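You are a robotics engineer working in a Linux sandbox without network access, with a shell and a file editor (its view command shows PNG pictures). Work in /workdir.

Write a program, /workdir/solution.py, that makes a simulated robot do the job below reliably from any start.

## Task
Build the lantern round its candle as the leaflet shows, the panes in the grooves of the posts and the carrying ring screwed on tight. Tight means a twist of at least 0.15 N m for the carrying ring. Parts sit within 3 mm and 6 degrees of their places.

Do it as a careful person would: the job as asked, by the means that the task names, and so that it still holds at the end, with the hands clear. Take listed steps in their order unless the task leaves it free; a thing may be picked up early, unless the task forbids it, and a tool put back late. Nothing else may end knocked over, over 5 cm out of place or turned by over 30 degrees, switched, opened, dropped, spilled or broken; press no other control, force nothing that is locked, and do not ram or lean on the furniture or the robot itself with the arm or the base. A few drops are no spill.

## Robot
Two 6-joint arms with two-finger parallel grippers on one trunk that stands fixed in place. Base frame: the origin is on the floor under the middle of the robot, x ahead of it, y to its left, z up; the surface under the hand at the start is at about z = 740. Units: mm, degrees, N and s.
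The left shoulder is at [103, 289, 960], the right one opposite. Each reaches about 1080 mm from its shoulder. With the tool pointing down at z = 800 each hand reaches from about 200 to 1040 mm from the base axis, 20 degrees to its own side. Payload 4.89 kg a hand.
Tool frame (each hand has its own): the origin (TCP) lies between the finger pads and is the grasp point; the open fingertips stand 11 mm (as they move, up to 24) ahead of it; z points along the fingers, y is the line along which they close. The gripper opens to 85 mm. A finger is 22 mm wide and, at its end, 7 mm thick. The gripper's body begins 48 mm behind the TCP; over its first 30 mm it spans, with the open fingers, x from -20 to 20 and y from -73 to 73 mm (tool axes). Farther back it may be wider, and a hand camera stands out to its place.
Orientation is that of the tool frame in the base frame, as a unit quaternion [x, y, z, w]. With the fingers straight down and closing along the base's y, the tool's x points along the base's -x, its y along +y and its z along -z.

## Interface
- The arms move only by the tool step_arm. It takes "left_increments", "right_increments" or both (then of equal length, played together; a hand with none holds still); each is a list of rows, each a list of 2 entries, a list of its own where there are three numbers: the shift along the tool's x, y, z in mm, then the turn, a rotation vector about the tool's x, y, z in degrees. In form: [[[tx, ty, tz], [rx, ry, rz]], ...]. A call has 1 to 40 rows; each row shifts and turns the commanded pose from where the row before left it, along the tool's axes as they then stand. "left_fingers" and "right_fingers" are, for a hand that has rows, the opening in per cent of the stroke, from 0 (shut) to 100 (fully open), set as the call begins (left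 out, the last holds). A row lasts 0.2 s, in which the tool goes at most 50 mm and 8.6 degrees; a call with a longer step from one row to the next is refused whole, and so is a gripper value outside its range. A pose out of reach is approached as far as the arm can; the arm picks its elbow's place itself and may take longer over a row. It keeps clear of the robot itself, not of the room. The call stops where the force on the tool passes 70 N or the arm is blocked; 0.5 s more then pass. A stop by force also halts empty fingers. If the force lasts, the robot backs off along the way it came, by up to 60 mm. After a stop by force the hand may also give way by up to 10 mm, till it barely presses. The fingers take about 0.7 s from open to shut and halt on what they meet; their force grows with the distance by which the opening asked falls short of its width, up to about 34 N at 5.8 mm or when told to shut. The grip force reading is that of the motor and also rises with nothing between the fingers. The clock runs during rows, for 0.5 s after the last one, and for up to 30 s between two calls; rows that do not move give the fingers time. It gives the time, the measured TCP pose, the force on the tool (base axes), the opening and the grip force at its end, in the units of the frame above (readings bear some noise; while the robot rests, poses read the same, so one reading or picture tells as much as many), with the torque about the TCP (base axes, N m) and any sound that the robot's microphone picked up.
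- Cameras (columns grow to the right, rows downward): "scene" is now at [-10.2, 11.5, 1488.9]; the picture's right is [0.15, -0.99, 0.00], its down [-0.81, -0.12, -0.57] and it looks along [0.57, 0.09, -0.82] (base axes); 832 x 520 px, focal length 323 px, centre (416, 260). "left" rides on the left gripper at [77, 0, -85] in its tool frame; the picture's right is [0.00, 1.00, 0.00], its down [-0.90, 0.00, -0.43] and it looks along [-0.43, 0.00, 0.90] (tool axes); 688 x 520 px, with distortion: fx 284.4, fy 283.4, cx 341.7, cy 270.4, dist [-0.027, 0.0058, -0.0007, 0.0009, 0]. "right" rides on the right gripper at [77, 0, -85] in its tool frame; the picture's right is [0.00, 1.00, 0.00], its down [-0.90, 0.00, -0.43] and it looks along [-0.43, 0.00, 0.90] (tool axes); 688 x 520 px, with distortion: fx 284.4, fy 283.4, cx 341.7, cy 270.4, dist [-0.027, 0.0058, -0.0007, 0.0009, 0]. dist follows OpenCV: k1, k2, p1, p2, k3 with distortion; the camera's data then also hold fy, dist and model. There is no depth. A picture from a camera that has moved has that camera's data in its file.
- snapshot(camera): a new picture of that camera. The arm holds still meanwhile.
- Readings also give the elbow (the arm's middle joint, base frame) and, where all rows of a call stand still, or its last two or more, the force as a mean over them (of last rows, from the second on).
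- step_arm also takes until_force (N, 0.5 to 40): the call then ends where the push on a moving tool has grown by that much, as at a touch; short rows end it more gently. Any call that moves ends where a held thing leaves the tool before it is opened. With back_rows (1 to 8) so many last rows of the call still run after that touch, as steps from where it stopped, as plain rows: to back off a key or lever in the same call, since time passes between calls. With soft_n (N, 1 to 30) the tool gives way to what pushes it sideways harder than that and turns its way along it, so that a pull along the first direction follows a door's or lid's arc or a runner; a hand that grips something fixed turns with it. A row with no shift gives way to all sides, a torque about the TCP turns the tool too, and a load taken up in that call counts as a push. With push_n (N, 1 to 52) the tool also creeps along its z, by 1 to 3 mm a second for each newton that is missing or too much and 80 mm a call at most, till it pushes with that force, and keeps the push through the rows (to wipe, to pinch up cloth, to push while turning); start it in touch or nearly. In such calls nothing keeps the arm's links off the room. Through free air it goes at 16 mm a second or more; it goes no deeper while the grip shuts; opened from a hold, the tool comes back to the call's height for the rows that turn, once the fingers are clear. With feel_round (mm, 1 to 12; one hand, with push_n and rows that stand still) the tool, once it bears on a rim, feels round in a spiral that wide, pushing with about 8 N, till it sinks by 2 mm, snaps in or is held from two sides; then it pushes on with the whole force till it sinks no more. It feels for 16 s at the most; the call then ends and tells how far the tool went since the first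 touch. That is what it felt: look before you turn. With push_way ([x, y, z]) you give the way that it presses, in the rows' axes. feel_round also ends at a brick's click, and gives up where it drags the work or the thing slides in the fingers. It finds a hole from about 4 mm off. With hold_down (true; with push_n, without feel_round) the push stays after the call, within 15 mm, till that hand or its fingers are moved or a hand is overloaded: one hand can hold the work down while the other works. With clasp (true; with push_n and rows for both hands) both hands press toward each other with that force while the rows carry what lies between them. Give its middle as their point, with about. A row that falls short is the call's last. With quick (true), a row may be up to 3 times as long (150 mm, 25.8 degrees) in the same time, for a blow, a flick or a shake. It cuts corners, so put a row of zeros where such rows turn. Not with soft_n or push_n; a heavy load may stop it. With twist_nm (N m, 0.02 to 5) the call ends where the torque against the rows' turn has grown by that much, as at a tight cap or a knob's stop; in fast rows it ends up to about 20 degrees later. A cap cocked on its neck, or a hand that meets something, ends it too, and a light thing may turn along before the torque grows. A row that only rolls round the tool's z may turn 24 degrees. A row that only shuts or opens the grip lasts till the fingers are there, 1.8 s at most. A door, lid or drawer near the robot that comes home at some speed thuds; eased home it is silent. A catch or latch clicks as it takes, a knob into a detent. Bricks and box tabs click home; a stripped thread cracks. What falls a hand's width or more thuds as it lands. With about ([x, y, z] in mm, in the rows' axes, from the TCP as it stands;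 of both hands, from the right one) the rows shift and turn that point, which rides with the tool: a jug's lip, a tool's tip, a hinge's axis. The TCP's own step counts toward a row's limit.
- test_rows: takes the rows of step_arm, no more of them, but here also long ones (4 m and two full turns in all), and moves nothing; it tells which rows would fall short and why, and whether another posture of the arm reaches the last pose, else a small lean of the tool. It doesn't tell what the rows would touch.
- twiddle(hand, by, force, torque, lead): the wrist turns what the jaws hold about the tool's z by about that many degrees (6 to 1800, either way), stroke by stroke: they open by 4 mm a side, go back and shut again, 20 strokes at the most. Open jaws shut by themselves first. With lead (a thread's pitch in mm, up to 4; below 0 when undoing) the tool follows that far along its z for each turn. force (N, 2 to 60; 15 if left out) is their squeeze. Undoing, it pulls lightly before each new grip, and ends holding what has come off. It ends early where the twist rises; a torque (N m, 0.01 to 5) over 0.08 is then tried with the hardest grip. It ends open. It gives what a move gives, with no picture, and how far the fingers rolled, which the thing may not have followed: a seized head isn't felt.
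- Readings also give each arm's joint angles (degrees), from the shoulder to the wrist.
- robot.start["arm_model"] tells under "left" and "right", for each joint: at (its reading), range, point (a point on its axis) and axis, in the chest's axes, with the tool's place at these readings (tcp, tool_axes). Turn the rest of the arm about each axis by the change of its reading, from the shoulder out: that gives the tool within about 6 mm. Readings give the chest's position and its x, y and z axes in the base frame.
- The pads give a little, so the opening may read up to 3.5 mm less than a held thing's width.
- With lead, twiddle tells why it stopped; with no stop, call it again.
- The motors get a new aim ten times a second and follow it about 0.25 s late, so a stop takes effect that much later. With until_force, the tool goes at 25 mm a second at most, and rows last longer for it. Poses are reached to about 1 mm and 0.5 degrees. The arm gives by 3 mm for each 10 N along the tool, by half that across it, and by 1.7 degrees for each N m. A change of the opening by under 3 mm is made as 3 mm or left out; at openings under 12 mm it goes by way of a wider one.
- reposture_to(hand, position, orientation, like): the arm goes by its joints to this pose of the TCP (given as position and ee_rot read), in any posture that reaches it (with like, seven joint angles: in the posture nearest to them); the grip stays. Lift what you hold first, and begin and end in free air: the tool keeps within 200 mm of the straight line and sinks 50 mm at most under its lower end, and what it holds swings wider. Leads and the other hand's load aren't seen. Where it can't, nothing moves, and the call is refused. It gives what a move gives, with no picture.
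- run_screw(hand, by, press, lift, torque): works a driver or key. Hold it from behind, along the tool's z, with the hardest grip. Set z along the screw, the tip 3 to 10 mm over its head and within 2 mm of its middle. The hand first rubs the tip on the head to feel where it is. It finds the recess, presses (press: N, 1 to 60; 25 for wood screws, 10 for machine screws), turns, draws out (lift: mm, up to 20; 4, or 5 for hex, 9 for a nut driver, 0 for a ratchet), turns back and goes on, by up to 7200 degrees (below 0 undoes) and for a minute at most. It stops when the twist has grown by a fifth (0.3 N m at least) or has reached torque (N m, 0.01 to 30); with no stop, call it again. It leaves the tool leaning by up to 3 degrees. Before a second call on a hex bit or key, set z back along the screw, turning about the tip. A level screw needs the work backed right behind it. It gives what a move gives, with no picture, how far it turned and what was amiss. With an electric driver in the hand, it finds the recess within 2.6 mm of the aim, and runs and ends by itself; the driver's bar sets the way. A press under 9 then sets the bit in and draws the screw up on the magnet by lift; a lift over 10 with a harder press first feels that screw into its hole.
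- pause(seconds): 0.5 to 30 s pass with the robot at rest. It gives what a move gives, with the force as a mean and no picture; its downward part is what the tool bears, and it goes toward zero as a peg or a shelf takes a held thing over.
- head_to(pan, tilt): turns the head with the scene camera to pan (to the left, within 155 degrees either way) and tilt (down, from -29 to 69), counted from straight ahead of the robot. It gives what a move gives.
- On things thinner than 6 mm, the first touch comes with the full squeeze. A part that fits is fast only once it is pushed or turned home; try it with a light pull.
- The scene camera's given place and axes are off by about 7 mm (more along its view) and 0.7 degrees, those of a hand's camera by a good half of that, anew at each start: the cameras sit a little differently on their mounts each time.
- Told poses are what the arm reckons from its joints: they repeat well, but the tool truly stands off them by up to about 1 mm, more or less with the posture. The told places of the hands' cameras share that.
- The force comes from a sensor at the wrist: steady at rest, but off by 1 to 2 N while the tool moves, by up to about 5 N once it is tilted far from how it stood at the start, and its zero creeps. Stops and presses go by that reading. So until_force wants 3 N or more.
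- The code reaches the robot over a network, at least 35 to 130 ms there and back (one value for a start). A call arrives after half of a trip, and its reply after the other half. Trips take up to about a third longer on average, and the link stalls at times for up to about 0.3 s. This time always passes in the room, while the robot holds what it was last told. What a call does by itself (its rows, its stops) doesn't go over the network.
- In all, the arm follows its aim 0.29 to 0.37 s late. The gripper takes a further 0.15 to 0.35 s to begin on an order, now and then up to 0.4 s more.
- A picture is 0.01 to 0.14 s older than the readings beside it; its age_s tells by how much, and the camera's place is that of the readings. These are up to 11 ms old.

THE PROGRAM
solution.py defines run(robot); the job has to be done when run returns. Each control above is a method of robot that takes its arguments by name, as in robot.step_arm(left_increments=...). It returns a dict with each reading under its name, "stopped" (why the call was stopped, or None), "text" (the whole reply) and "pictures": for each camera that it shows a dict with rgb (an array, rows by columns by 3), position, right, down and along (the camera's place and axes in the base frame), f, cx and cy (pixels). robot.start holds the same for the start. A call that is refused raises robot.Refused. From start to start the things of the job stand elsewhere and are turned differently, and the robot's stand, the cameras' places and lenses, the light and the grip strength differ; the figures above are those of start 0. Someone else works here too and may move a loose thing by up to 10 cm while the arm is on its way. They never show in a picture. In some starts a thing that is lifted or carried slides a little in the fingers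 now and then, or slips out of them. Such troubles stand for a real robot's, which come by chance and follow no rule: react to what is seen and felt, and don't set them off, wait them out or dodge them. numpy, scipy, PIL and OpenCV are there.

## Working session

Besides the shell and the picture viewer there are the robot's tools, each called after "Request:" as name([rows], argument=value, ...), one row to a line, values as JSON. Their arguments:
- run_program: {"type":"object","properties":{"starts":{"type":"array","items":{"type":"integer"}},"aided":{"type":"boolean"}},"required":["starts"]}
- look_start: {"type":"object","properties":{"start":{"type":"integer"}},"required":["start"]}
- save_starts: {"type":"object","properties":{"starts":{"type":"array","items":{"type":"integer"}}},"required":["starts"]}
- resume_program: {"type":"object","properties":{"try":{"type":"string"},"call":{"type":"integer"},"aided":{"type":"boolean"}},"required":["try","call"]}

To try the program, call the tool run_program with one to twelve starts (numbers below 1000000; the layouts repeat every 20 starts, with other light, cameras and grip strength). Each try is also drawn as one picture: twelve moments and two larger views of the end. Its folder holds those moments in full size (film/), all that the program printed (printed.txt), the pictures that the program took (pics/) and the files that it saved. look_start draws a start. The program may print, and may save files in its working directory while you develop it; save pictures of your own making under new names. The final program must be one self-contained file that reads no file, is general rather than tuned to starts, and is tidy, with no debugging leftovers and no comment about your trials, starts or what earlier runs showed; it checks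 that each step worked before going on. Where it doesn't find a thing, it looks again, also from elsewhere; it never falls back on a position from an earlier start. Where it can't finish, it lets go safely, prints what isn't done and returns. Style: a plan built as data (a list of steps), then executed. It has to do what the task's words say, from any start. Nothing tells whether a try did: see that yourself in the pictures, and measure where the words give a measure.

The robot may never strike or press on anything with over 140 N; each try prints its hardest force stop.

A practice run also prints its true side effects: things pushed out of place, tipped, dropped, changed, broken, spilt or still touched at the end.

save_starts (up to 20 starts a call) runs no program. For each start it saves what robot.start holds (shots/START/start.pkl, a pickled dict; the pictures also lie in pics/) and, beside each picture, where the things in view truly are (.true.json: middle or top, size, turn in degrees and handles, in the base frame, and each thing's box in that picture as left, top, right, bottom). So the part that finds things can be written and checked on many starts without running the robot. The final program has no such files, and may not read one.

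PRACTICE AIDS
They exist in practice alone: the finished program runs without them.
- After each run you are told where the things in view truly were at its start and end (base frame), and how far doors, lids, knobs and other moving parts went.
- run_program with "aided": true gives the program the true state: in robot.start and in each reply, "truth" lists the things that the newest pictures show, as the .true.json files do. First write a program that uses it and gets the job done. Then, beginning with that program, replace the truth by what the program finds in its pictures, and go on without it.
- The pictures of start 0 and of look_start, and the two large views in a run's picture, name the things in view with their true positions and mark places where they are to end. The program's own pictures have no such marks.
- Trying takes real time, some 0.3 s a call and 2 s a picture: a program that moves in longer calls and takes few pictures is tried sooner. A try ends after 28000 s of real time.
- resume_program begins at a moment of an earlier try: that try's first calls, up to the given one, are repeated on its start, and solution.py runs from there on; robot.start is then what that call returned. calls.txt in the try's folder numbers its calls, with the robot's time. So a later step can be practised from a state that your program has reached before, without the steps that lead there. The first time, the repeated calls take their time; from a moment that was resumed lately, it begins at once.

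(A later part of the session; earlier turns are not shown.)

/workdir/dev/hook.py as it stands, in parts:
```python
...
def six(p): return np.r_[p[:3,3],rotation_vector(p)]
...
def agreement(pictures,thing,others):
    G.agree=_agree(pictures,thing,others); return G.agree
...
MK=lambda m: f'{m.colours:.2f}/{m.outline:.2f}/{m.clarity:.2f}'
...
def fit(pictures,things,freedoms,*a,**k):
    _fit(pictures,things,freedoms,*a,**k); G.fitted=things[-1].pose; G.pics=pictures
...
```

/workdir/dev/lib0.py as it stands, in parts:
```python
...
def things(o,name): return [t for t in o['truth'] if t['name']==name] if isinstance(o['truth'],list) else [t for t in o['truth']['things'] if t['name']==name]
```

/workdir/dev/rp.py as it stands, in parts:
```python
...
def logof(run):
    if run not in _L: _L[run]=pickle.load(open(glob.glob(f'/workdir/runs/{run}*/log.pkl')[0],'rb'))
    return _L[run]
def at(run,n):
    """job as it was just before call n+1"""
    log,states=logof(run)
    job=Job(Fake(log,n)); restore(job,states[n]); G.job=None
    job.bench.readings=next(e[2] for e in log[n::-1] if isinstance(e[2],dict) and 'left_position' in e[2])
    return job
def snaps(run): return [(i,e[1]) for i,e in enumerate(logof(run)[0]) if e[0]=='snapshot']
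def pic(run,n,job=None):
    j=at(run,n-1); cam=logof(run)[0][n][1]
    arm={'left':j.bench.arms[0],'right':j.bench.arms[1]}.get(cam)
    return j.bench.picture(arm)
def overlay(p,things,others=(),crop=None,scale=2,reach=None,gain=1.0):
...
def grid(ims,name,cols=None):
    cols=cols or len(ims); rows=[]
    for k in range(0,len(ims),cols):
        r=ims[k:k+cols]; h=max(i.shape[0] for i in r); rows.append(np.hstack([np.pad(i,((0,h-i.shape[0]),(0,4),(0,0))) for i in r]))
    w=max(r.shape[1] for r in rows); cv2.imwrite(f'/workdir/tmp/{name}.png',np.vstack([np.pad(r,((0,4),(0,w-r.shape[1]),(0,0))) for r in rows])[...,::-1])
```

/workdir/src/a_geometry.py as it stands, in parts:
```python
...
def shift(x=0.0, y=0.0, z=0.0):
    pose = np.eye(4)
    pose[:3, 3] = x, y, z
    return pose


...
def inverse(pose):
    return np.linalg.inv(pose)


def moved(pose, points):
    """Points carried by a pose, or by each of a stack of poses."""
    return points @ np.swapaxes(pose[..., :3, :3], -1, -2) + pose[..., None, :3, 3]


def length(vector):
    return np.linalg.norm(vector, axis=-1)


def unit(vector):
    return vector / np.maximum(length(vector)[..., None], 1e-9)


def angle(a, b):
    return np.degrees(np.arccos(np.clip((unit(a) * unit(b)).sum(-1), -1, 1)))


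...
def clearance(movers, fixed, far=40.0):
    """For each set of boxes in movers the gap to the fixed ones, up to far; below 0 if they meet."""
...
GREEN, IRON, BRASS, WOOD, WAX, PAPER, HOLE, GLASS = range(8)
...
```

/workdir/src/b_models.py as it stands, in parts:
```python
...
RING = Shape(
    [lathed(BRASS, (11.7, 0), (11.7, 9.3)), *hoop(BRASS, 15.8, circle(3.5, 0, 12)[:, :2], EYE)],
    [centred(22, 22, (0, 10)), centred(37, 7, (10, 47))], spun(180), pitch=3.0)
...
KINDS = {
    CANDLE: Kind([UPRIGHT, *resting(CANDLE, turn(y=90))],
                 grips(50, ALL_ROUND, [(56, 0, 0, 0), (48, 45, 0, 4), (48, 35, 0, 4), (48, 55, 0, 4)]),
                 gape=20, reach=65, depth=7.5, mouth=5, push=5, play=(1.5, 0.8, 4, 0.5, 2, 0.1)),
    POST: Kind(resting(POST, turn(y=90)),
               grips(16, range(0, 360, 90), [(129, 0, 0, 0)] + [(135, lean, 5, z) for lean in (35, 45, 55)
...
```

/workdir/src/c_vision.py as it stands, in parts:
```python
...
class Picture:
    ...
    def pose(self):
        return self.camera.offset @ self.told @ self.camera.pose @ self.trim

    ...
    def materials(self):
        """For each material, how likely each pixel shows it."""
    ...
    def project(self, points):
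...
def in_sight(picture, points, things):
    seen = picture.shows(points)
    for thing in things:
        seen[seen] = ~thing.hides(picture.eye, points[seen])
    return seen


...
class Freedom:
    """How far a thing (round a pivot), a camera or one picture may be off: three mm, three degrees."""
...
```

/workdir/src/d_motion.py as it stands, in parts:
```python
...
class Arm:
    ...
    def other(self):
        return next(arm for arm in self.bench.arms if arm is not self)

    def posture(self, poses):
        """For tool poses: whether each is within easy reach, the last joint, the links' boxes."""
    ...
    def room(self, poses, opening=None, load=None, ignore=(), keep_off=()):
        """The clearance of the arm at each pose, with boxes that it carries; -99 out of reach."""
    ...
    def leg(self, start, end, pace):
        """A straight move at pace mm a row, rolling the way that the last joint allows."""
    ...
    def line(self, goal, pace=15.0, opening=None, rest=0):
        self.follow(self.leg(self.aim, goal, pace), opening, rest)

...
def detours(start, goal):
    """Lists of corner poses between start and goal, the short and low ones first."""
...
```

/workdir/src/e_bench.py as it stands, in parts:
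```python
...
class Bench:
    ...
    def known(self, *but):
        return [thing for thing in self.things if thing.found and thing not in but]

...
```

```bash
cd /workdir; cat > tmp/q.py <<'E'
exec(open('/workdir/dev/rp.py').read())
for run,ns in (('025_start9',(82,83)),('025_start12',(252,253,256,260)),('025_start14',(266,)),('025_start10',(372,))):
    log,st=logof(run); print('---',run)
    for n in ns:
        t=log[n][2]['text'].split('\n'); print(n,[l for l in t if not l.startswith(('left_','right_','time','chest','head'))])
        if run=='025_start12': print(log[n][2]['right_position'],log[n][2]['right_joint angles'],log[n][2]['right_wrist_force'])
m=log[0][2]['arm_model']['left']; print(m['range'])
log,st=logof('025_start10')
for n in range(372,455):
    r=log[n][2]
    if isinstance(r,dict) and r.get('truth'):
        b=[t for t in r['truth'] if t['name']=='lantern base']
        if b: print(n,b[0]['centre'],end='; ')
E
python3 tmp/q.py
```

```text
--- 025_start9
82 ['left hand out of reach, approached as far as the arm can: row 18 (row 18: joint 3 at its end (1 is at the shoulder); short by 7.0 mm and 1.0 degrees)', "left joints allow a turn about the tool's z of: [130.0, -210.0]"]
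83 ['left hand out of reach, approached as far as the arm can: row 1 (row 1: joint 3 at its end (1 is at the shoulder); short by 4.0 mm and 1.0 degrees)', "left joints allow a turn about the tool's z of: [130.0, -210.0]"]
--- 025_start12
252 ["right joints allow a turn about the tool's z of: [220.0, -120.0]"]
[430.4, -167.6, 830.2] [13.5, 9.6, 0.0, 134.3, 148.1, 84.1, -54.5] [-5.4, -6.3, 66.2]
253 ["right joints allow a turn about the tool's z of: [210.0, -130.0]"]
[403.8, -146.2, 944.0] [23.8, 0.8, 0.0, 118.4, 113.9, 95.2, -43.0] [0.6, 0.1, -0.3]
256 ["right joints allow a turn about the tool's z of: [220.0, -120.0]"]
[429.9, -166.8, 830.1] [13.7, 9.7, 0.0, 134.3, 148.3, 84.3, -54.4] [-4.9, -5.9, 64.3]
260 ["right joints allow a turn about the tool's z of: [220.0, -120.0]"]
[429.7, -167.7, 830.1] [13.6, 9.6, 0.0, 134.2, 147.9, 84.2, -54.7] [-5.0, -5.7, 66.9]
--- 025_start14
266 ['left hand out of reach, approached as far as the arm can: row 1 (row 1: the arm would meet the other arm; short by 4.0 mm and 0.0 degrees)', "left joints allow a turn about the tool's z of: [220.0, -120.0]"]
--- 025_start10
372 ["left joints allow a turn about the tool's z of: [130.0, -210.0]"]
[[-170.0, 170.0], [-95.0, 112.0], [0.0, 0.0], [2.0, 164.0], [-66.0, 273.0], [-170.0, 170.0], [-175.0, 175.0]]
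372 [490.0, -50.0, 757.0]; 373 [490.0, -50.0, 757.0]; 374 [490.0, -50.0, 757.0]; 375 [490.0, -50.0, 757.0]; 376 [490.0, -50.0, 757.0]; 377 [490.0, -50.0, 757.0]; 378 [490.0, -50.0, 757.0]; 379 [490.0, -50.0, 757.0]; 382 [477.0, -67.0, 757.0]; 383 [477.0, -67.0, 757.0]; 384 [477.0, -67.0, 757.0]; 385 [477.0, -67.0, 757.0]; 386 [477.0, -67.0, 757.0]; 387 [477.0, -67.0, 757.0]; 390 [477.0, -67.0, 757.0]; 391 [477.0, -67.0, 757.0]; 392 [477.0, -67.0, 757.0]; 393 [477.0, -67.0, 757.0]; 394 [477.0, -67.0, 757.0]; 395 [477.0, -67.0, 757.0]; 396 [477.0, -67.0, 757.0]; 397 [477.0, -67.0, 757.0]; 398 [477.0, -67.0, 757.0]; 399 [477.0, -67.0, 757.0]; 401 [477.0, -67.0, 757.0]; 402 [477.0, -67.0, 757.0]; 403 [477.0, -67.0, 757.0]; 404 [477.0, -67.0, 757.0]; 405 [477.0, -67.0, 757.0]; 406 [477.0, -67.0, 757.0]; 407 [477.0, -67.0, 757.0]; 408 [477.0, -67.0, 757.0]; 409 [477.0, -67.0, 757.0]; 410 [477.0, -67.0, 757.0]; 416 [477.0, -67.0, 757.0]; 417 [477.0, -67.0, 757.0]; 419 [477.0, -67.0, 757.0]; 420 [477.0, -67.0, 757.0]; 424 [477.0, -67.0, 757.0]; 425 [477.0, -67.0, 757.0]; 426 [477.0, -67.0, 757.0]; 427 [477.0, -67.0, 757.0]; 429 [477.0, -67.0, 757.0]; 430 [477.0, -67.0, 757.0]; 431 [477.0, -67.0, 757.0]; 432 [477.0, -67.0, 757.0]; 438 [477.0, -67.0, 757.0]; 439 [477.0, -67.0, 757.0]; 442 [477.0, -67.0, 757.0]; 443 [477.0, -67.0, 757.0]; 447 [477.0, -67.0, 757.0]; 448 [477.0, -67.0, 757.0]; 449 [477.0, -67.0, 757.0]; 450 [477.0, -67.0, 757.0]; 451 [477.0, -67.0, 757.0]; 452 [477.0, -67.0, 757.0]; 453 [477.0, -67.0, 757.0]; 454 [477.0, -67.0, 757.0]; 
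```

```bash
cd /workdir; ls runs/025_start12/film runs/025_start12/pics | tail -22 | tr '\n' ' '; cat > tmp/q.py <<'E'
exec(open('/workdir/dev/rp.py').read())
j=at('025_start12',252); b=j.bench; a=b.arms[1]
body=a.body(a.pose)
for t in b.known():
    g=[round(float(clearance(x[None],t.boxes,200))) for x in body]
    if min(g)<60: print(t.name,g)
print([round(float(clearance(x[None],a.other.body(a.other.pose),200))) for x in body])
print(b.readings['right_moment'],b.readings['right_wrist_force'],b.readings['right_elbow'],b.readings['right_opening'])
E
python3 tmp/q.py; python3 -c "
import cv2,glob,numpy as np
f=sorted(glob.glob('/workdir/runs/025_start12/film/*')); print(f[-3:]); 
im=[cv2.imread(x) for x in f[-2:]]; print([i.shape for i in im]); cv2.imwrite('/workdir/tmp/a.png',np.hstack(im))"
```

```text
263_left.json 263_left.png 264_right.json 264_right.png 269_right.json 269_right.png 271_right.json 271_right.png 278_right.json 278_right.png 279_left.json 279_left.png 286_right.json 286_right.png 287_left.json 287_left.png 289_right.json 289_right.png 294_right.json 294_right.png 298_right.json 298_right.png base [200, 200, 200, 200, 200, 200, 52, 81, 100, 55, 84, 99, 119, 137, 135]
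roof [200, 200, 200, 115, 85, 50, 54, 40, 34, 62, 60, 57, 34, 16, 84]
carrying ring [200, 200, 200, 200, 200, 200, 49, 78, 95, 119, 122, 127, 119, 137, 138]
post [200, 200, 200, 128, 117, 65, 42, 43, 39, 60, 61, 60, 42, 26, 93]
pane [200, 200, 200, 141, 130, 78, 52, 53, 50, 66, 67, 66, 52, 37, 104]
pane [200, 200, 200, 143, 132, 80, 56, 57, 54, 73, 74, 73, 56, 40, 108]
[200, 200, 200, 200, 188, 185, 200, 200, 200, 200, 200, 200, 200, 161, 200]
[3.55, -0.53, 0.27] [-5.4, -6.3, 66.2] [127.9, -396.8, 1379.0] 70.3
['/workdir/runs/025_start12/film/09_430s.png', '/workdir/runs/025_start12/film/10_506s.png', '/workdir/runs/025_start12/film/11_610s.png']
[(400, 640, 3), (400, 640, 3)]
```

View /workdir/tmp/a.png

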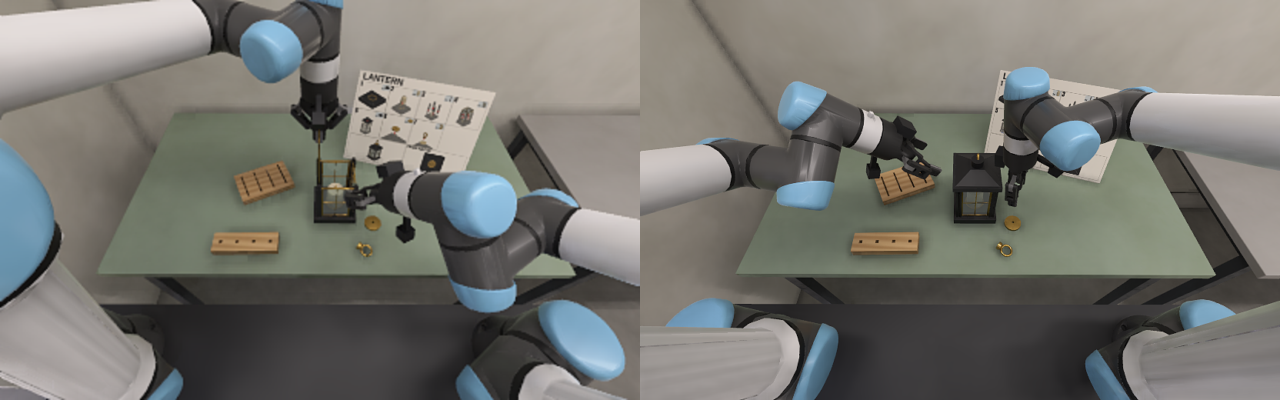

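```bash
cd /workdir; cat > tmp/q.py <<'E'
exec(open('/workdir/dev/rp.py').read())
c=[]
for run in ('025_start12','025_start3','025_start7'):
    log,st=logof(run)
    for n,cam in snaps(run):
        if n<40 or cam=='scene': continue
        r=next(e[2] for e in log[n::-1] if isinstance(e[2],dict) and 'left_position' in e[2])
        o='left' if cam=='right' else 'right'
        R=Rotation.from_quat(r[o+'_ee_rot']).as_matrix(); pd=log[n][2]['pictures'][cam]
        v=R.T@(np.array(pd['position'])-r[o+'_position'])-(0,0,-110)
        along=angle(np.array(r[o+'_position'])-110*R[:,2]-pd['position'],np.array(pd['along']))
        if length(v)<420 and along<45: c.append((run,n,o,v))
side=sorted(c,key=lambda e:-abs(unit(e[3])[1]))[:3]; back=sorted(c,key=lambda e:unit(e[3])[0])[:3]
ims=[]
for run,n,o,v in side[::2]+back[::2]:
    print(run,n,o,v); j=at(run,n); p=pic(run,n); a=j.bench.arms[o=='right']
    ctr=p.project(moved(a.pose,np.array([[0,0,-100.]])))[0]; x0,y0=np.clip(ctr-(110,110),0,(468,300)).astype(int)
    im=cv2.resize((255*(np.clip(p.rgb[y0:y0+220,x0:x0+220],0,255)/255)**.55).astype(np.uint8),None,fx=3,fy=3,interpolation=cv2.INTER_CUBIC)
    def ln(P1,P2,col):
        q=(p.project(moved(a.pose,np.array([P1,P2],float)))-(x0,y0))*3+1; cv2.line(im,tuple(q[0].astype(int).tolist()),tuple(q[1].astype(int).tolist()),col,1)
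    if abs(unit(v)[1])>.7:
        for x in (-80,-60,-40,0): ln((x,0,-60),(x,0,-160),(255,0,0))
        for z in (-60,-80,-100,-120,-140,-160): ln((-80,0,z),(0,0,z),(0,255,0))
    else:
        for y in (-40,-20,0,20,40): ln((-55,y,-60),(-55,y,-160),(255,0,0))
        for z in (-60,-80,-100,-120,-140,-160): ln((-55,-40,z),(-55,40,z),(0,255,0))
    ims.append(im)
grid(ims,'a',2)
E
python3 tmp/q.py
```

```text
025_start3 126 left [  11.3 -343.3   57.4]
025_start12 133 left [  31.8 -280.8   59.4]
025_start7 91 left [-265.4   -7.4   60.5]
025_start7 206 left [-247.4  -52.8   24.1]
```

View /workdir/tmp/a.png

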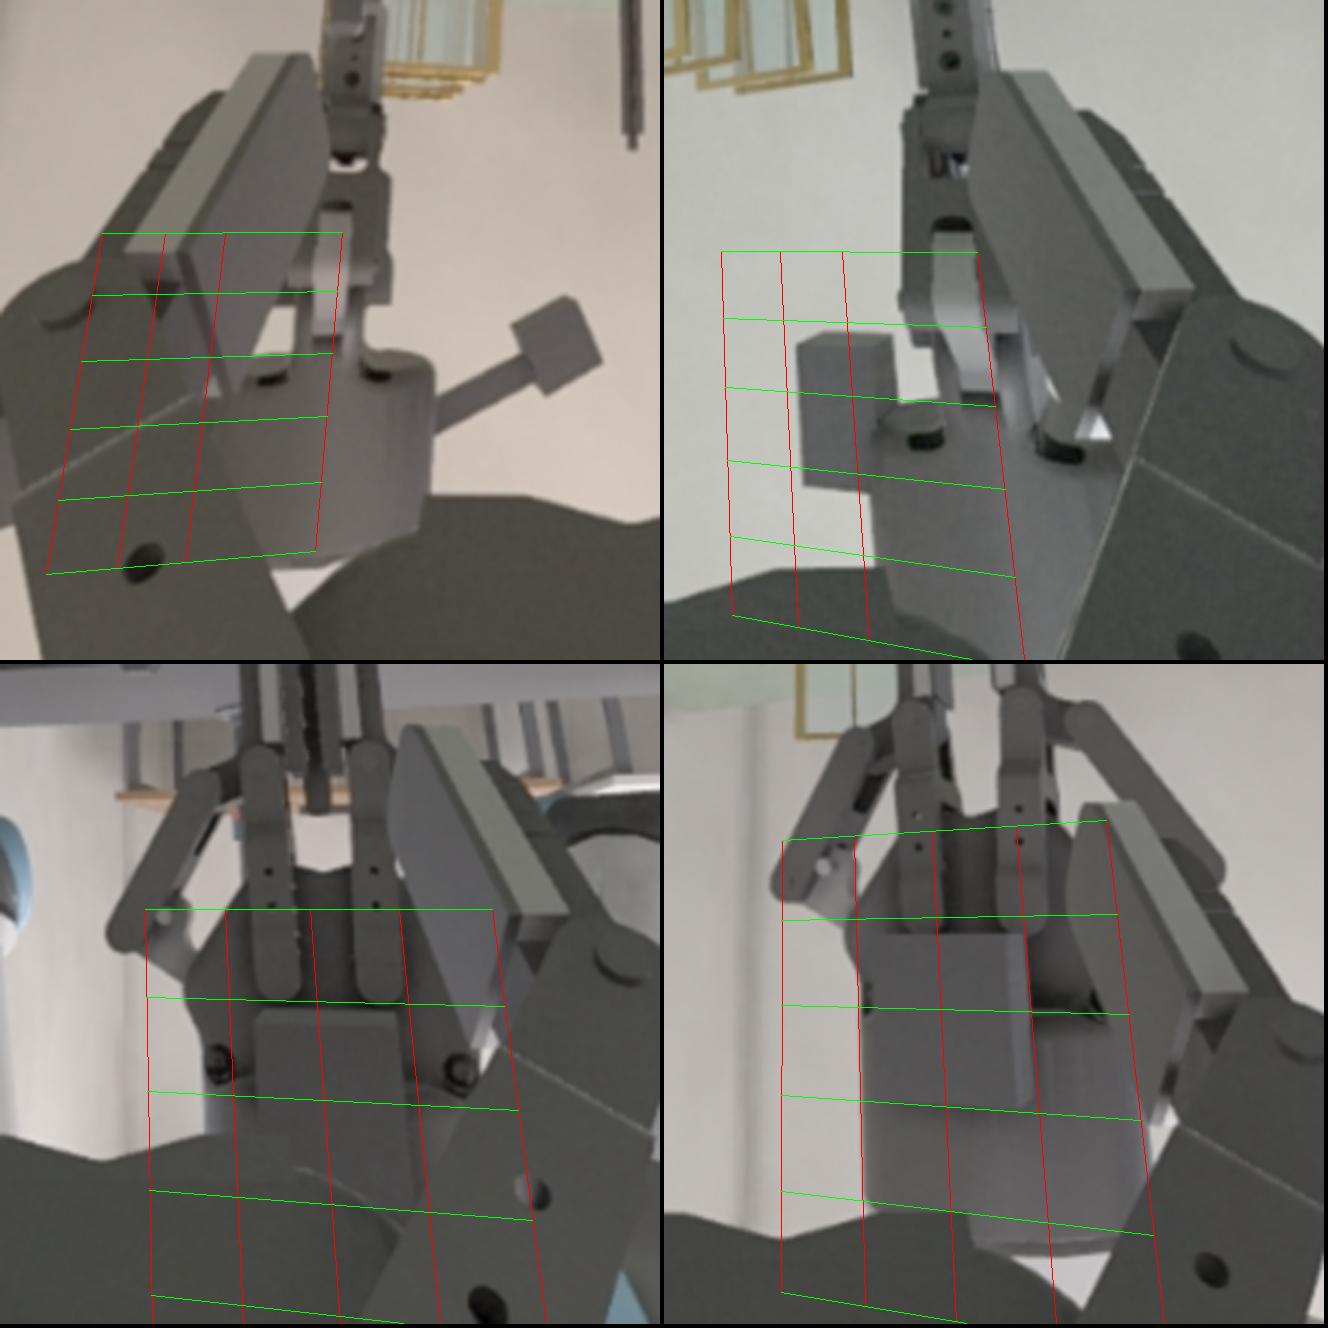

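```bash
cd /workdir; cat > tmp/q.py <<'E'
exec(open('/workdir/dev/rp.py').read())
run='025_start8'; log,st=logof(run)
j=at(run,305); b=j.bench; c=j.carry; a=c.arm; b.readings=log[306][2]; a.aim=a.pose
kind=KINDS[RING]
goal=shift(z=18)@c.goal@inverse(a.hold)
load=a.hold@RING.boxes
print(a.name,six(a.aim),six(goal),a.room(np.array([a.aim,goal]),None,load),a.posture(np.array([a.aim,goal]))[1], a.other.pose[:3,3])
for cs in detours(a.aim,goal)[:6]+[[shift(z=300)@a.aim,shift(z=50)@goal]]:
    path=np.vstack([a.leg(p,q,25) for p,q in itertools.pairwise([a.aim,*cs,goal])])
    print(len(cs),a.room(path,None,load).round().astype(int).tolist())
print(a.room(path,None,load,ignore=[a.other]).round().astype(int).tolist())
run='025_start11'; print(open('runs/025_start11/dev.txt').read()[:600]); ims=[]
log,st=logof(run); j=at(run,17); b=j.bench
ps=[pic(run,n) for n,c in snaps(run)[-6:]]
for p in ps: p.camera=b.arms[0].camera
print(six(b.arms[0].camera.pose),six(b.base.pose))
base=b.base
fit(ps, [base], [Freedom(base, (4, 4, 2, 0.3, 0.3, 2), base.pose), Freedom(b.arms[0].camera, (4, 0.5))],b.known(), 9.0)
fit(ps, [base], [Freedom(base, (4, 4, 2, 0.2, 0.2, 2), base.pose), Freedom(b.arms[0].camera, (6, 1)),*[Freedom(p, (0.4, 0.05)) for p in ps]], b.known(), 2.0)
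print(six(b.arms[0].camera.pose),six(b.base.pose),[MK(agreement([p],base,b.known())) for p in ps])
grid([overlay(p,[base],b.known(),scale=1.5) for p in ps],'a',3)
E
python3 tmp/q.py
```

```text
left [518.1   1.9 810.9 128.9 125.3   0.2] [ 640.9   49.1 1039.2 -142.7  109.6   -0. ] [ 3.9 14. ] [  61.7 -126.3] [ 626.2 -116.2 1021.1]
0 [2, -3, -7, -11, -14, -24, -25, -23, -21, -14, -10, -10, -19, -25, -20, -13, -12, -5, -6, -11, -11, -7, -5, -4, 5, 11, 14]
0 [2, -3, -7, -11, -14, -24, -25, -23, -21, -14, -10, -10, -19, -25, -20, -13, -12, -5, -6, -11, -11, -7, -5, -4, 5, 11, 14]
1 [4, 4, 4, 2, -4, -14, -20, -19, -19, -18, -14, -8, -7, -11, -16, -21, -15, -12, -11, -5, -5, -6, -10, -9, -11, -2, -2, 6, 11, 14]
1 [4, 4, -5, -3, 1, 1, -1, -3, -4, -5, -2, 0, 0, 0, -6, -11, -9, -12, -6, -6, -7, -1, -2, -6, -8, -9, -5, -1, 1, 7, 12, 14]
1 [4, 4, -5, 4, 16, 23, 27, 27, 24, 23, 20, 22, 17, 12, 5, 3, -1, 4, 2, 7, 4, 8, 6, 2, -2, -6, -6, -2, 3, 0, 5, 9, 12, 14]
2 [4, 4, -5, -3, 1, 1, -1, -2, -2, -2, 0, 2, 6, 11, 15, 19, 20, 20, 20, 20, 19, 15, 12, 7, 0, -6, -6, -6, -4, -5, -6, -7, -7, -8, -11, -8, -8, -7, -1, -6, 0, 8, 14]
2 [4, 4, -5, 9, 22, 35, 40, 40, 40, 40, 40, 40, 40, 40, 40, 40, 40, 40, 40, 40, 40, 40, 40, 40, 40, 40, 40, 40, 40, 40, 40, 40, 40, 40, 40, 40, 40, 40, 40, 40, 40, 40, 39, 22, 14]
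[4, 4, -5, 9, 22, 35, 40, 40, 40, 40, 40, 40, 40, 40, 40, 40, 40, 40, 40, 40, 40, 40, 40, 40, 40, 40, 40, 40, 40, 40, 40, 40, 40, 40, 40, 40, 40, 40, 40, 40, 40, 40, 39, 22, 14]
[ 18    43] !! calibrate: Trouble the views of the base from the left hand disagree
[ 18    43] end; placed 0 real 69 cpu 15

[ 0.8  2.6  0.2 -0.2  0.1 -0.2] [540.2   0.9 740.6   0.    0.    0.1]
[ 1.   2.5  0.3 -0.2  0.  -0.1] [540.1   0.9 740.5   0.    0.1   0.1] ['0.97/0.88/0.72', '0.95/0.93/0.67', '0.97/0.85/0.61', '0.74/0.66/0.40', '0.95/0.86/0.64', '0.97/0.84/0.67']
```

View /workdir/tmp/a.png

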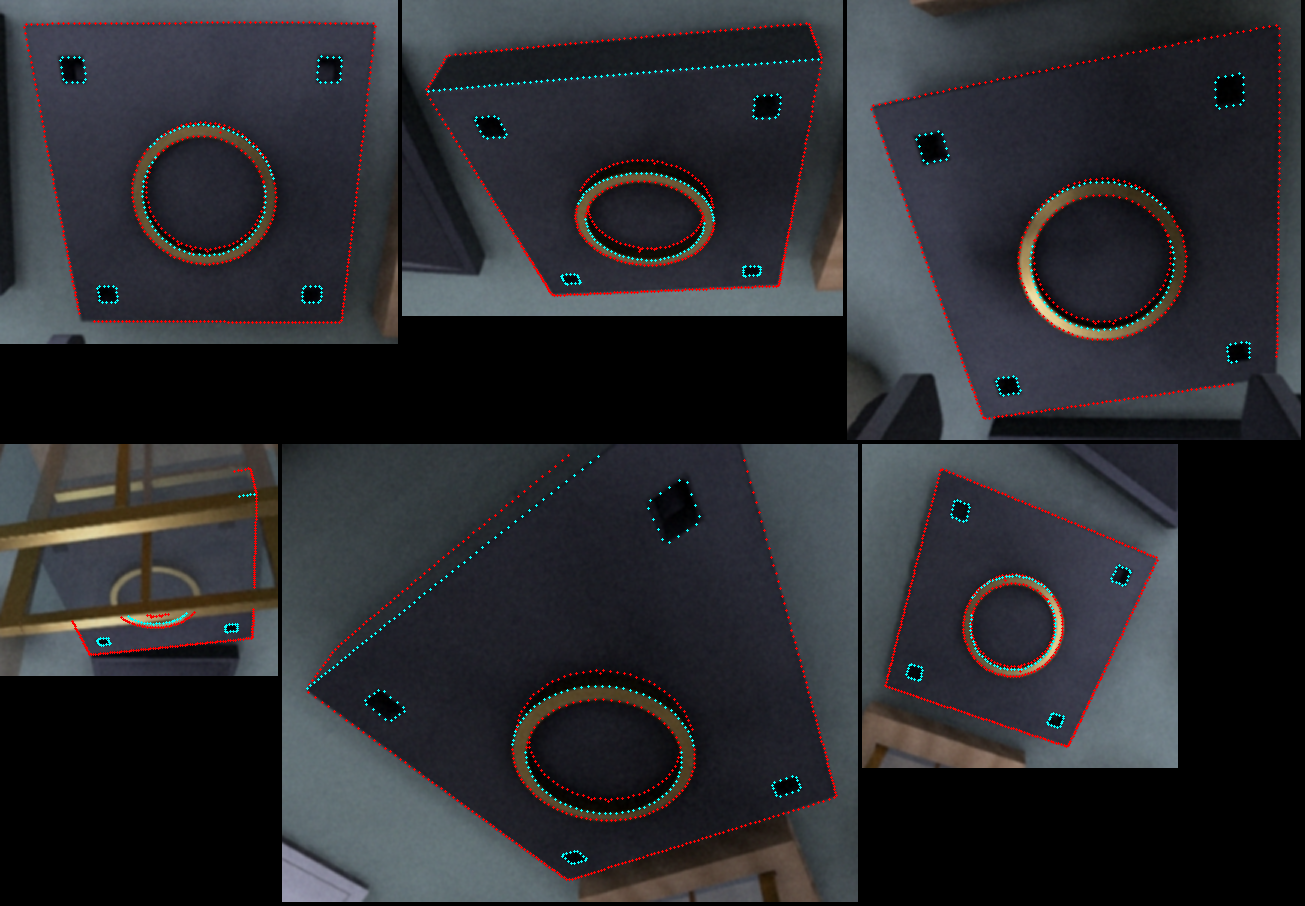

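```bash
cd /workdir; grep -h "check " runs/025_*/dev.txt | awk '{print $4,$5,$7}' FS='[] ]+' | head -0; grep -h "check " runs/025_*/dev.txt | sed 's/.*check //' | awk '{split($2,a,"/"); split($4,b,"/"); if (a[1]<0.66||a[2]<0.62||a[1]*a[3]<0.82*b[1]*b[3]) print}' | cut -c1-110; grep -c "feel touch" runs/025_*/dev.txt | tr '\n' ' '; cat > tmp/q.py <<'E'
exec(open('/workdir/dev/rp.py').read())
j=at('025_start14',266); a=j.bench.arms[0]
print([round(float(clearance(x[None],a.other.body(a.other.pose),200))) for x in a.body(a.pose)])
E
python3 tmp/q.py; grep -h "in hand seen" runs/025_*/dev.txt | sed 's/.*seen \[//; s/\].*//' | python3 -c "
import sys,numpy as np
a=np.array([l.split() for l in sys.stdin],float); print(len(a),a.std(0).round(2),np.abs(a).max(0)); print(a[np.abs(a[:,:3]).max(1)>2.5])"
```

```text
True 0.97/0.60/0.47 free 0.99/0.56/0.46 true [440.0, 50.0, 836.0] tilt 0 d=[ 0.6 -0.   1.2]
False 0.99/0.34/0.18 free 0.95/0.52/0.25 true [440.0, -100.0, 836.0] tilt 0 d=[0.6 0.2 1.2]
True 1.00/0.60/0.41 free 1.00/0.65/0.46 true [440.0, -1.0, 836.0] tilt 0 d=[0.6 1.2 1.3]
True 0.72/0.81/0.47 free 0.74/0.93/0.61 true [441.0, -49.0, 836.0] tilt 0 d=[-0.4 -0.8  0.8]
False 0.72/0.43/0.20 free 0.91/0.64/0.39 true [490.0, -50.0, 1001.0] tilt 0 d=[ 0.7 -0.1 -0.1]
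True 1.00/0.60/0.27 free 0.98/0.47/0.26 true [440.0, -100.0, 836.0] tilt 0 d=[-0.7 -0.3  1.1]
True 0.99/0.59/0.40 free 0.99/0.68/0.48 true [440.0, 0.0, 836.0] tilt 0 d=[-0.5 -0.3  1.1]
False 0.77/0.47/0.22 free 0.90/0.68/0.40 true [540.0, 100.0, 1001.0] tilt 0 d=[-0.   0.6 -0.1]
True 0.65/0.98/0.85 free 0.65/0.98/0.84 true [540.0, 50.0, 811.0] tilt 0 d=[-0.7 -0.4  0.8]
True 0.99/0.61/0.29 free 0.95/0.52/0.32 true [490.0, 0.0, 836.0] tilt 0 d=[-0.7 -0.4  1.4]
True 0.96/0.58/0.43 free 0.99/0.69/0.56 true [540.0, -150.0, 836.0] tilt 0 d=[0.5 0.4 0.6]
True 0.88/0.54/0.29 free 0.89/0.56/0.29 true [590.0, -100.0, 1001.0] tilt 0 d=[ 0.8  0.1 -0.8]
True 0.63/0.99/0.83 free 0.64/0.99/0.82 true [540.0, 50.0, 811.0] tilt 0 d=[ 0.  -0.   0.3]
True 0.99/0.57/0.29 free 1.00/0.53/0.30 true [490.0, 0.0, 836.0] tilt 0 d=[-0.   0.1  0.9]
False 0.83/0.41/0.22 free 0.91/0.69/0.43 true [540.0, 50.0, 1001.0] tilt 0 d=[ 0.2  0.1 -0.6]
True 0.64/0.96/0.78 free 0.64/0.95/0.78 true [490.0, -51.0, 811.0] tilt 0 d=[-0.2  0.   0.6]
True 0.99/0.55/0.24 free 0.97/0.43/0.23 true [440.0, -101.0, 836.0] tilt 0 d=[-0.3  0.1  1.1]
True 1.00/0.60/0.38 free 0.99/0.70/0.47 true [440.0, 0.0, 836.0] tilt 0 d=[-0.1 -0.9  1.2]
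True 0.88/0.54/0.31 free 0.89/0.54/0.31 true [490.0, -50.0, 1001.0] tilt 0 d=[-0.1 -1.1 -0.2]
True 1.00/0.52/0.36 free 0.99/0.66/0.41 true [540.0, 50.0, 836.0] tilt 0 d=[ 1.1 -1.1  1.5]
True 0.86/0.57/0.30 free 0.85/0.54/0.31 true [590.0, 0.0, 1001.0] tilt 0 d=[ 1.3 -0.5  0.3]
True 0.55/0.95/0.77 free 0.55/0.94/0.76 true [641.0, 50.0, 811.0] tilt 0 d=[ 0.1 -0.9  0.6]
True 0.96/0.62/0.46 free 0.99/0.69/0.55 true [590.0, 0.0, 836.0] tilt 0 d=[ 1.1 -0.9  1. ]
runs/025_start0/dev.txt:11 runs/025_start10/dev.txt:15 runs/025_start11/dev.txt:0 runs/025_start12/dev.txt:10 runs/025_start13/dev.txt:15 runs/025_start14/dev.txt:11 runs/025_start3/dev.txt:15 runs/025_start4/dev.txt:13 runs/025_start6/dev.txt:14 runs/025_start7/dev.txt:14 runs/025_start8/dev.txt:13 runs/025_start9/dev.txt:1 [141, 95, 106, 20, -21, 15, 157, 148, 120, 125, 114, 84, 98, 78, 27]
124 [1.44 0.67 1.89 0.22 0.4  0.14] [11.3  2.  15.5  0.6  3.2  0.9]
[[ 2.7 -0.5 -0.7  0.1  0.6 -0.1]
 [ 0.6  0.8  5.6  0.1  0.1 -0. ]
 [ 0.4  1.1  5.2 -0.   0.  -0. ]
 [ 0.5  1.1  5.3 -0.   0.1 -0. ]
 [ 0.   0.6  3.9  0.1 -0.   0. ]
 [11.3  1.6 15.5 -0.1 -0.1  0.1]
 [ 0.5 -0.3  5.2  0.   0.4  0.1]
 [ 3.9  0.4 -1.8 -0.   0.3 -0.7]]
```

```bash
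cd /workdir; grep -B3 -A3 "seen \[11.3" runs/025_*/dev.txt | cut -c1-190; grep -h "seen.* 5\.[236] " runs/025_*/dev.txt | cut -c1-190; cat > tmp/q.py <<'E'
exec(open('/workdir/dev/rp.py').read())
ims=[];T=[]
for s in (0,3,4,6,7,8,9,10,12,13,14):
    run=f'025_start{s}'
    n=int([l for l in open(f'runs/{run}/dev.txt') if 'check' in l][0][1:4])
    j=at(run,n); b=j.bench; c=b.things[5]
    for m in (n-1,n):
        p=pic(run,m); at_,normal,mat=c.shape.skin; at_,normal=moved(c.pose,at_),normal@c.pose[:3,:3].T
        seen=((normal*unit(p.eye-at_)).sum(1)>.3)&(mat==WAX); seen[seen]=in_sight(p,at_[seen],b.known())
        if seen.sum()<10: continue
        x,y=p.project(at_[seen]).round().astype(int).T
        l=np.log((p.rgb[y,x]+8)/p.table_colour); t=np.c_[l[:,0]-l[:,1],l[:,1]-l[:,2],l.mean(1),p.materials[WAX,y,x]]
        bad=t[:,3]<.5; T.append(t)
        if bad.mean()>.25: print(s,m,round(bad.mean(),2),np.round(t[bad].mean(0),2).tolist(),np.round(t[bad].std(0),2).tolist(),p.materials[:,y[bad],x[bad]].mean(1).round(1).tolist()); ims.append(overlay(p,[c],b.known(),scale=2))
grid(ims[:8],'a',8)
E
python3 tmp/q.py
```

```text
runs/025_start3/dev.txt-[177   383] sight 0.93/0.92/0.67 [616.8 147.5 818. ] tilt 2.4 true [616.0, 147.0, 818.0] tilt 3 d=[0.8 0.5 0. ]
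runs/025_start3/dev.txt-[179   385] sight 0.95/0.90/0.65 [616.8 147.5 818. ] tilt 2.4 true [616.0, 147.0, 818.0] tilt 3 d=[0.8 0.5 0. ]
runs/025_start3/dev.txt-[183   395] held 4.0 F 35.3 [-0.   0.   1.1  0.   0.3  0. ]
runs/025_start3/dev.txt:[186   400] in hand seen [11.3  1.6 15.5 -0.1 -0.1  0.1] used [11.   1.6 15.5] ag 0.91/0.97/0.81 true [671.0, -88.0, 987.0] tilt 0 d=[ 0.5 -0.1  0.5]
runs/025_start3/dev.txt-[190   411] feel free z 1047.0 left 1.2 F [0.3 0.4 0. ]
runs/025_start3/dev.txt-[191   418] feel touch z 913.8 left 5.7 F [-0.1  0.7  1.1]
runs/025_start3/dev.txt-[195   421] check True 0.94/0.99/0.64 free 0.93/1.00/0.74 true [639.0, -101.0, 836.0] tilt 0 d=[1.5 1.3 0. ]
[ 46   119] in hand seen [ 0.6  0.8  5.6  0.1  0.1 -0. ] used [0.1 0.2 5.6] ag 0.79/0.92/0.66 true [590.0, -100.0, 826.0] tilt 0 d=[1.  0.2 0.4]
[ 54   130] in hand seen [ 0.4  1.1  5.2 -0.   0.  -0. ] used [0.1 0.3 5.1] ag 0.82/0.92/0.70 true [589.0, -99.0, 833.0] tilt 0 d=[ 1.  -0.2  0.3]
[ 61   138] in hand seen [ 0.5  1.1  5.3 -0.   0.1 -0. ] used [0.2 0.3 5.3] ag 0.81/0.92/0.69 true [590.0, -99.0, 832.0] tilt 0 d=[ 0.5 -0.5  0.6]
[158   375] in hand seen [ 0.5 -0.3  5.2  0.   0.4  0.1] used [ 0.1 -0.   5.2] ag 0.93/0.94/0.79 true [491.0, -131.0, 997.0] tilt 0 d=[-0.3  0.1  1.3]
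4 55 0.61 [0.14000000059604645, 0.09000000357627869, -0.5099999904632568, 0.15000000596046448] [0.029999999329447746, 0.05999999865889549, 0.3199999928474426, 0.11999999731779099] [0.0, 0.20000000298023224, 0.5, 0.20000000298023224, 0.10000000149011612, 0.0, 0.0]
6 54 0.6 [0.15000000596046448, 0.09000000357627869, -0.5099999904632568, 0.11999999731779099] [0.029999999329447746, 0.05999999865889549, 0.3499999940395355, 0.11999999731779099] [0.0, 0.20000000298023224, 0.5, 0.20000000298023224, 0.10000000149011612, 0.0, 0.0]
7 54 0.49 [0.14000000059604645, 0.07999999821186066, -0.6600000262260437, 0.18000000715255737] [0.029999999329447746, 0.05999999865889549, 0.3400000035762787, 0.17000000178813934] [0.0, 0.30000001192092896, 0.4000000059604645, 0.10000000149011612, 0.20000000298023224, 0.0, 0.0]
8 54 0.65 [0.14000000059604645, 0.10000000149011612, -0.550000011920929, 0.07999999821186066] [0.019999999552965164, 0.05000000074505806, 0.30000001192092896, 0.10000000149011612] [0.0, 0.20000000298023224, 0.6000000238418579, 0.10000000149011612, 0.10000000149011612, 0.0, 0.0]
14 55 0.61 [0.14000000059604645, 0.10000000149011612, -0.3799999952316284, 0.14000000059604645] [0.029999999329447746, 0.05999999865889549, 0.3199999928474426, 0.12999999523162842] [0.0, 0.10000000149011612, 0.5, 0.20000000298023224, 0.10000000149011612, 0.0, 0.0]
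```

View /workdir/tmp/a.png

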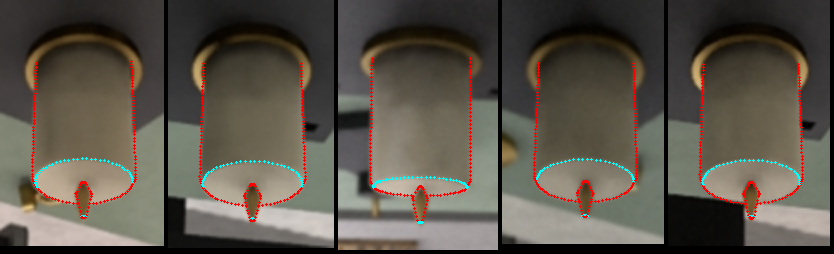

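```bash
cd /workdir; sed -n '/== set the candle/,/== stand the far right/p' runs/025_start3/dev.txt | cut -c1-170; sed -n '/== put the vent/,/== screw/p' runs/025_start13/dev.txt | cut -c1-170; cat src/f_job.py | sed -n '/def fetch/,$p' | head -0
```

```text
[ 33    77] == set the candle in the ring of the base
[ 35    99] take right candle cost 0 tool tilt 0
[ 37   103] sight 0.91/0.91/0.74 [ 703.4 -156.6  785.1] tilt 0.0 true [703.0, -157.0, 784.0] tilt 0 d=[0.4 0.4 1.1]
[ 39   105] sight 0.93/0.92/0.77 [ 703.5 -156.4  785.1] tilt 0.0 true [703.0, -157.0, 784.0] tilt 0 d=[0.5 0.6 1.1]
[ 43   116] held 49.2 F 38.2 [ 0.3  0.  -0.4  0.  -0.1  0. ]
[ 46   119] in hand seen [ 0.6  0.8  5.6  0.1  0.1 -0. ] used [0.1 0.2 5.6] ag 0.79/0.92/0.66 true [590.0, -100.0, 826.0] tilt 0 d=[1.  0.2 0.4]
[ 50   126] feel touch z 832.4 left 1.9 F [ 0.5 -1.1 -0.8]
[ 54   130] in hand seen [ 0.4  1.1  5.2 -0.   0.  -0. ] used [0.1 0.3 5.1] ag 0.82/0.92/0.70 true [589.0, -99.0, 833.0] tilt 0 d=[ 1.  -0.2  0.3]
[ 57   135] feel touch z 833.6 left 3.8 F [ 0.5 -0.7  0.2]
[ 61   138] in hand seen [ 0.5  1.1  5.3 -0.   0.1 -0. ] used [0.2 0.3 5.3] ag 0.81/0.92/0.69 true [590.0, -99.0, 832.0] tilt 0 d=[ 0.5 -0.5  0.6]
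[ 64   144] feel free z 830.4 left 0.5 F [ 0.3  0.1 -0.5]
[ 65   146] feel touch z 827.8 left 5.3 F [0.6 0.2 0.2]
[ 69   150] check True 0.85/0.98/0.79 free 0.85/0.99/0.79 true [590.0, -101.0, 811.0] tilt 0 d=[0.5 1.4 0.1]
[ 69   150] == stand the far right post in its socket
[249   545] == put the vent hood over the stud
[249   545] take right vent hood cost 102 tool tilt 0
[251   557] sight 1.00/0.98/0.66 [369.4 -43.2 746.8] tilt 0.0 true [369.0, -44.0, 745.0] tilt 0 d=[0.4 0.8 1.8]
[251   557]  cand post holder 1p tumbled=False 0.92/0.61/0.51 [392. 334. 755.] 1.00 | 0.90/0.60/0.51 [392. 334. 755.] 1.00
[253   561] sight 1.00/0.94/0.68 [369.3 -43.1 746.8] tilt 0.0 true [369.0, -44.0, 745.0] tilt 0 d=[0.3 0.9 1.8]
[258   572] held 51.8 F 38.4 [ 0.9  0.  -0.6  0.   0.1  0. ]
[261   578] in hand seen [ 0.2  0.9 -0.2  0.1 -0.4 -0. ] used [ 0.   0.2 -0.2] ag 0.99/0.95/0.73 true [540.0, 100.0, 1001.0] tilt 0 d=[-0.4  1.1  1.3]
[264   585] feel free z 993.6 left 1.4 F [-0.5 -0.7  0.1]
[265   587] feel touch z 986.9 left 5.0 F [-1.3 -0.7  2.3]
[269   590] check True 0.95/0.87/0.64 free 0.96/0.88/0.63 true [540.0, 100.0, 970.0] tilt 0 d=[-0.1  0.6  1.3]
[269   590] == screw the carrying ring on tight
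```

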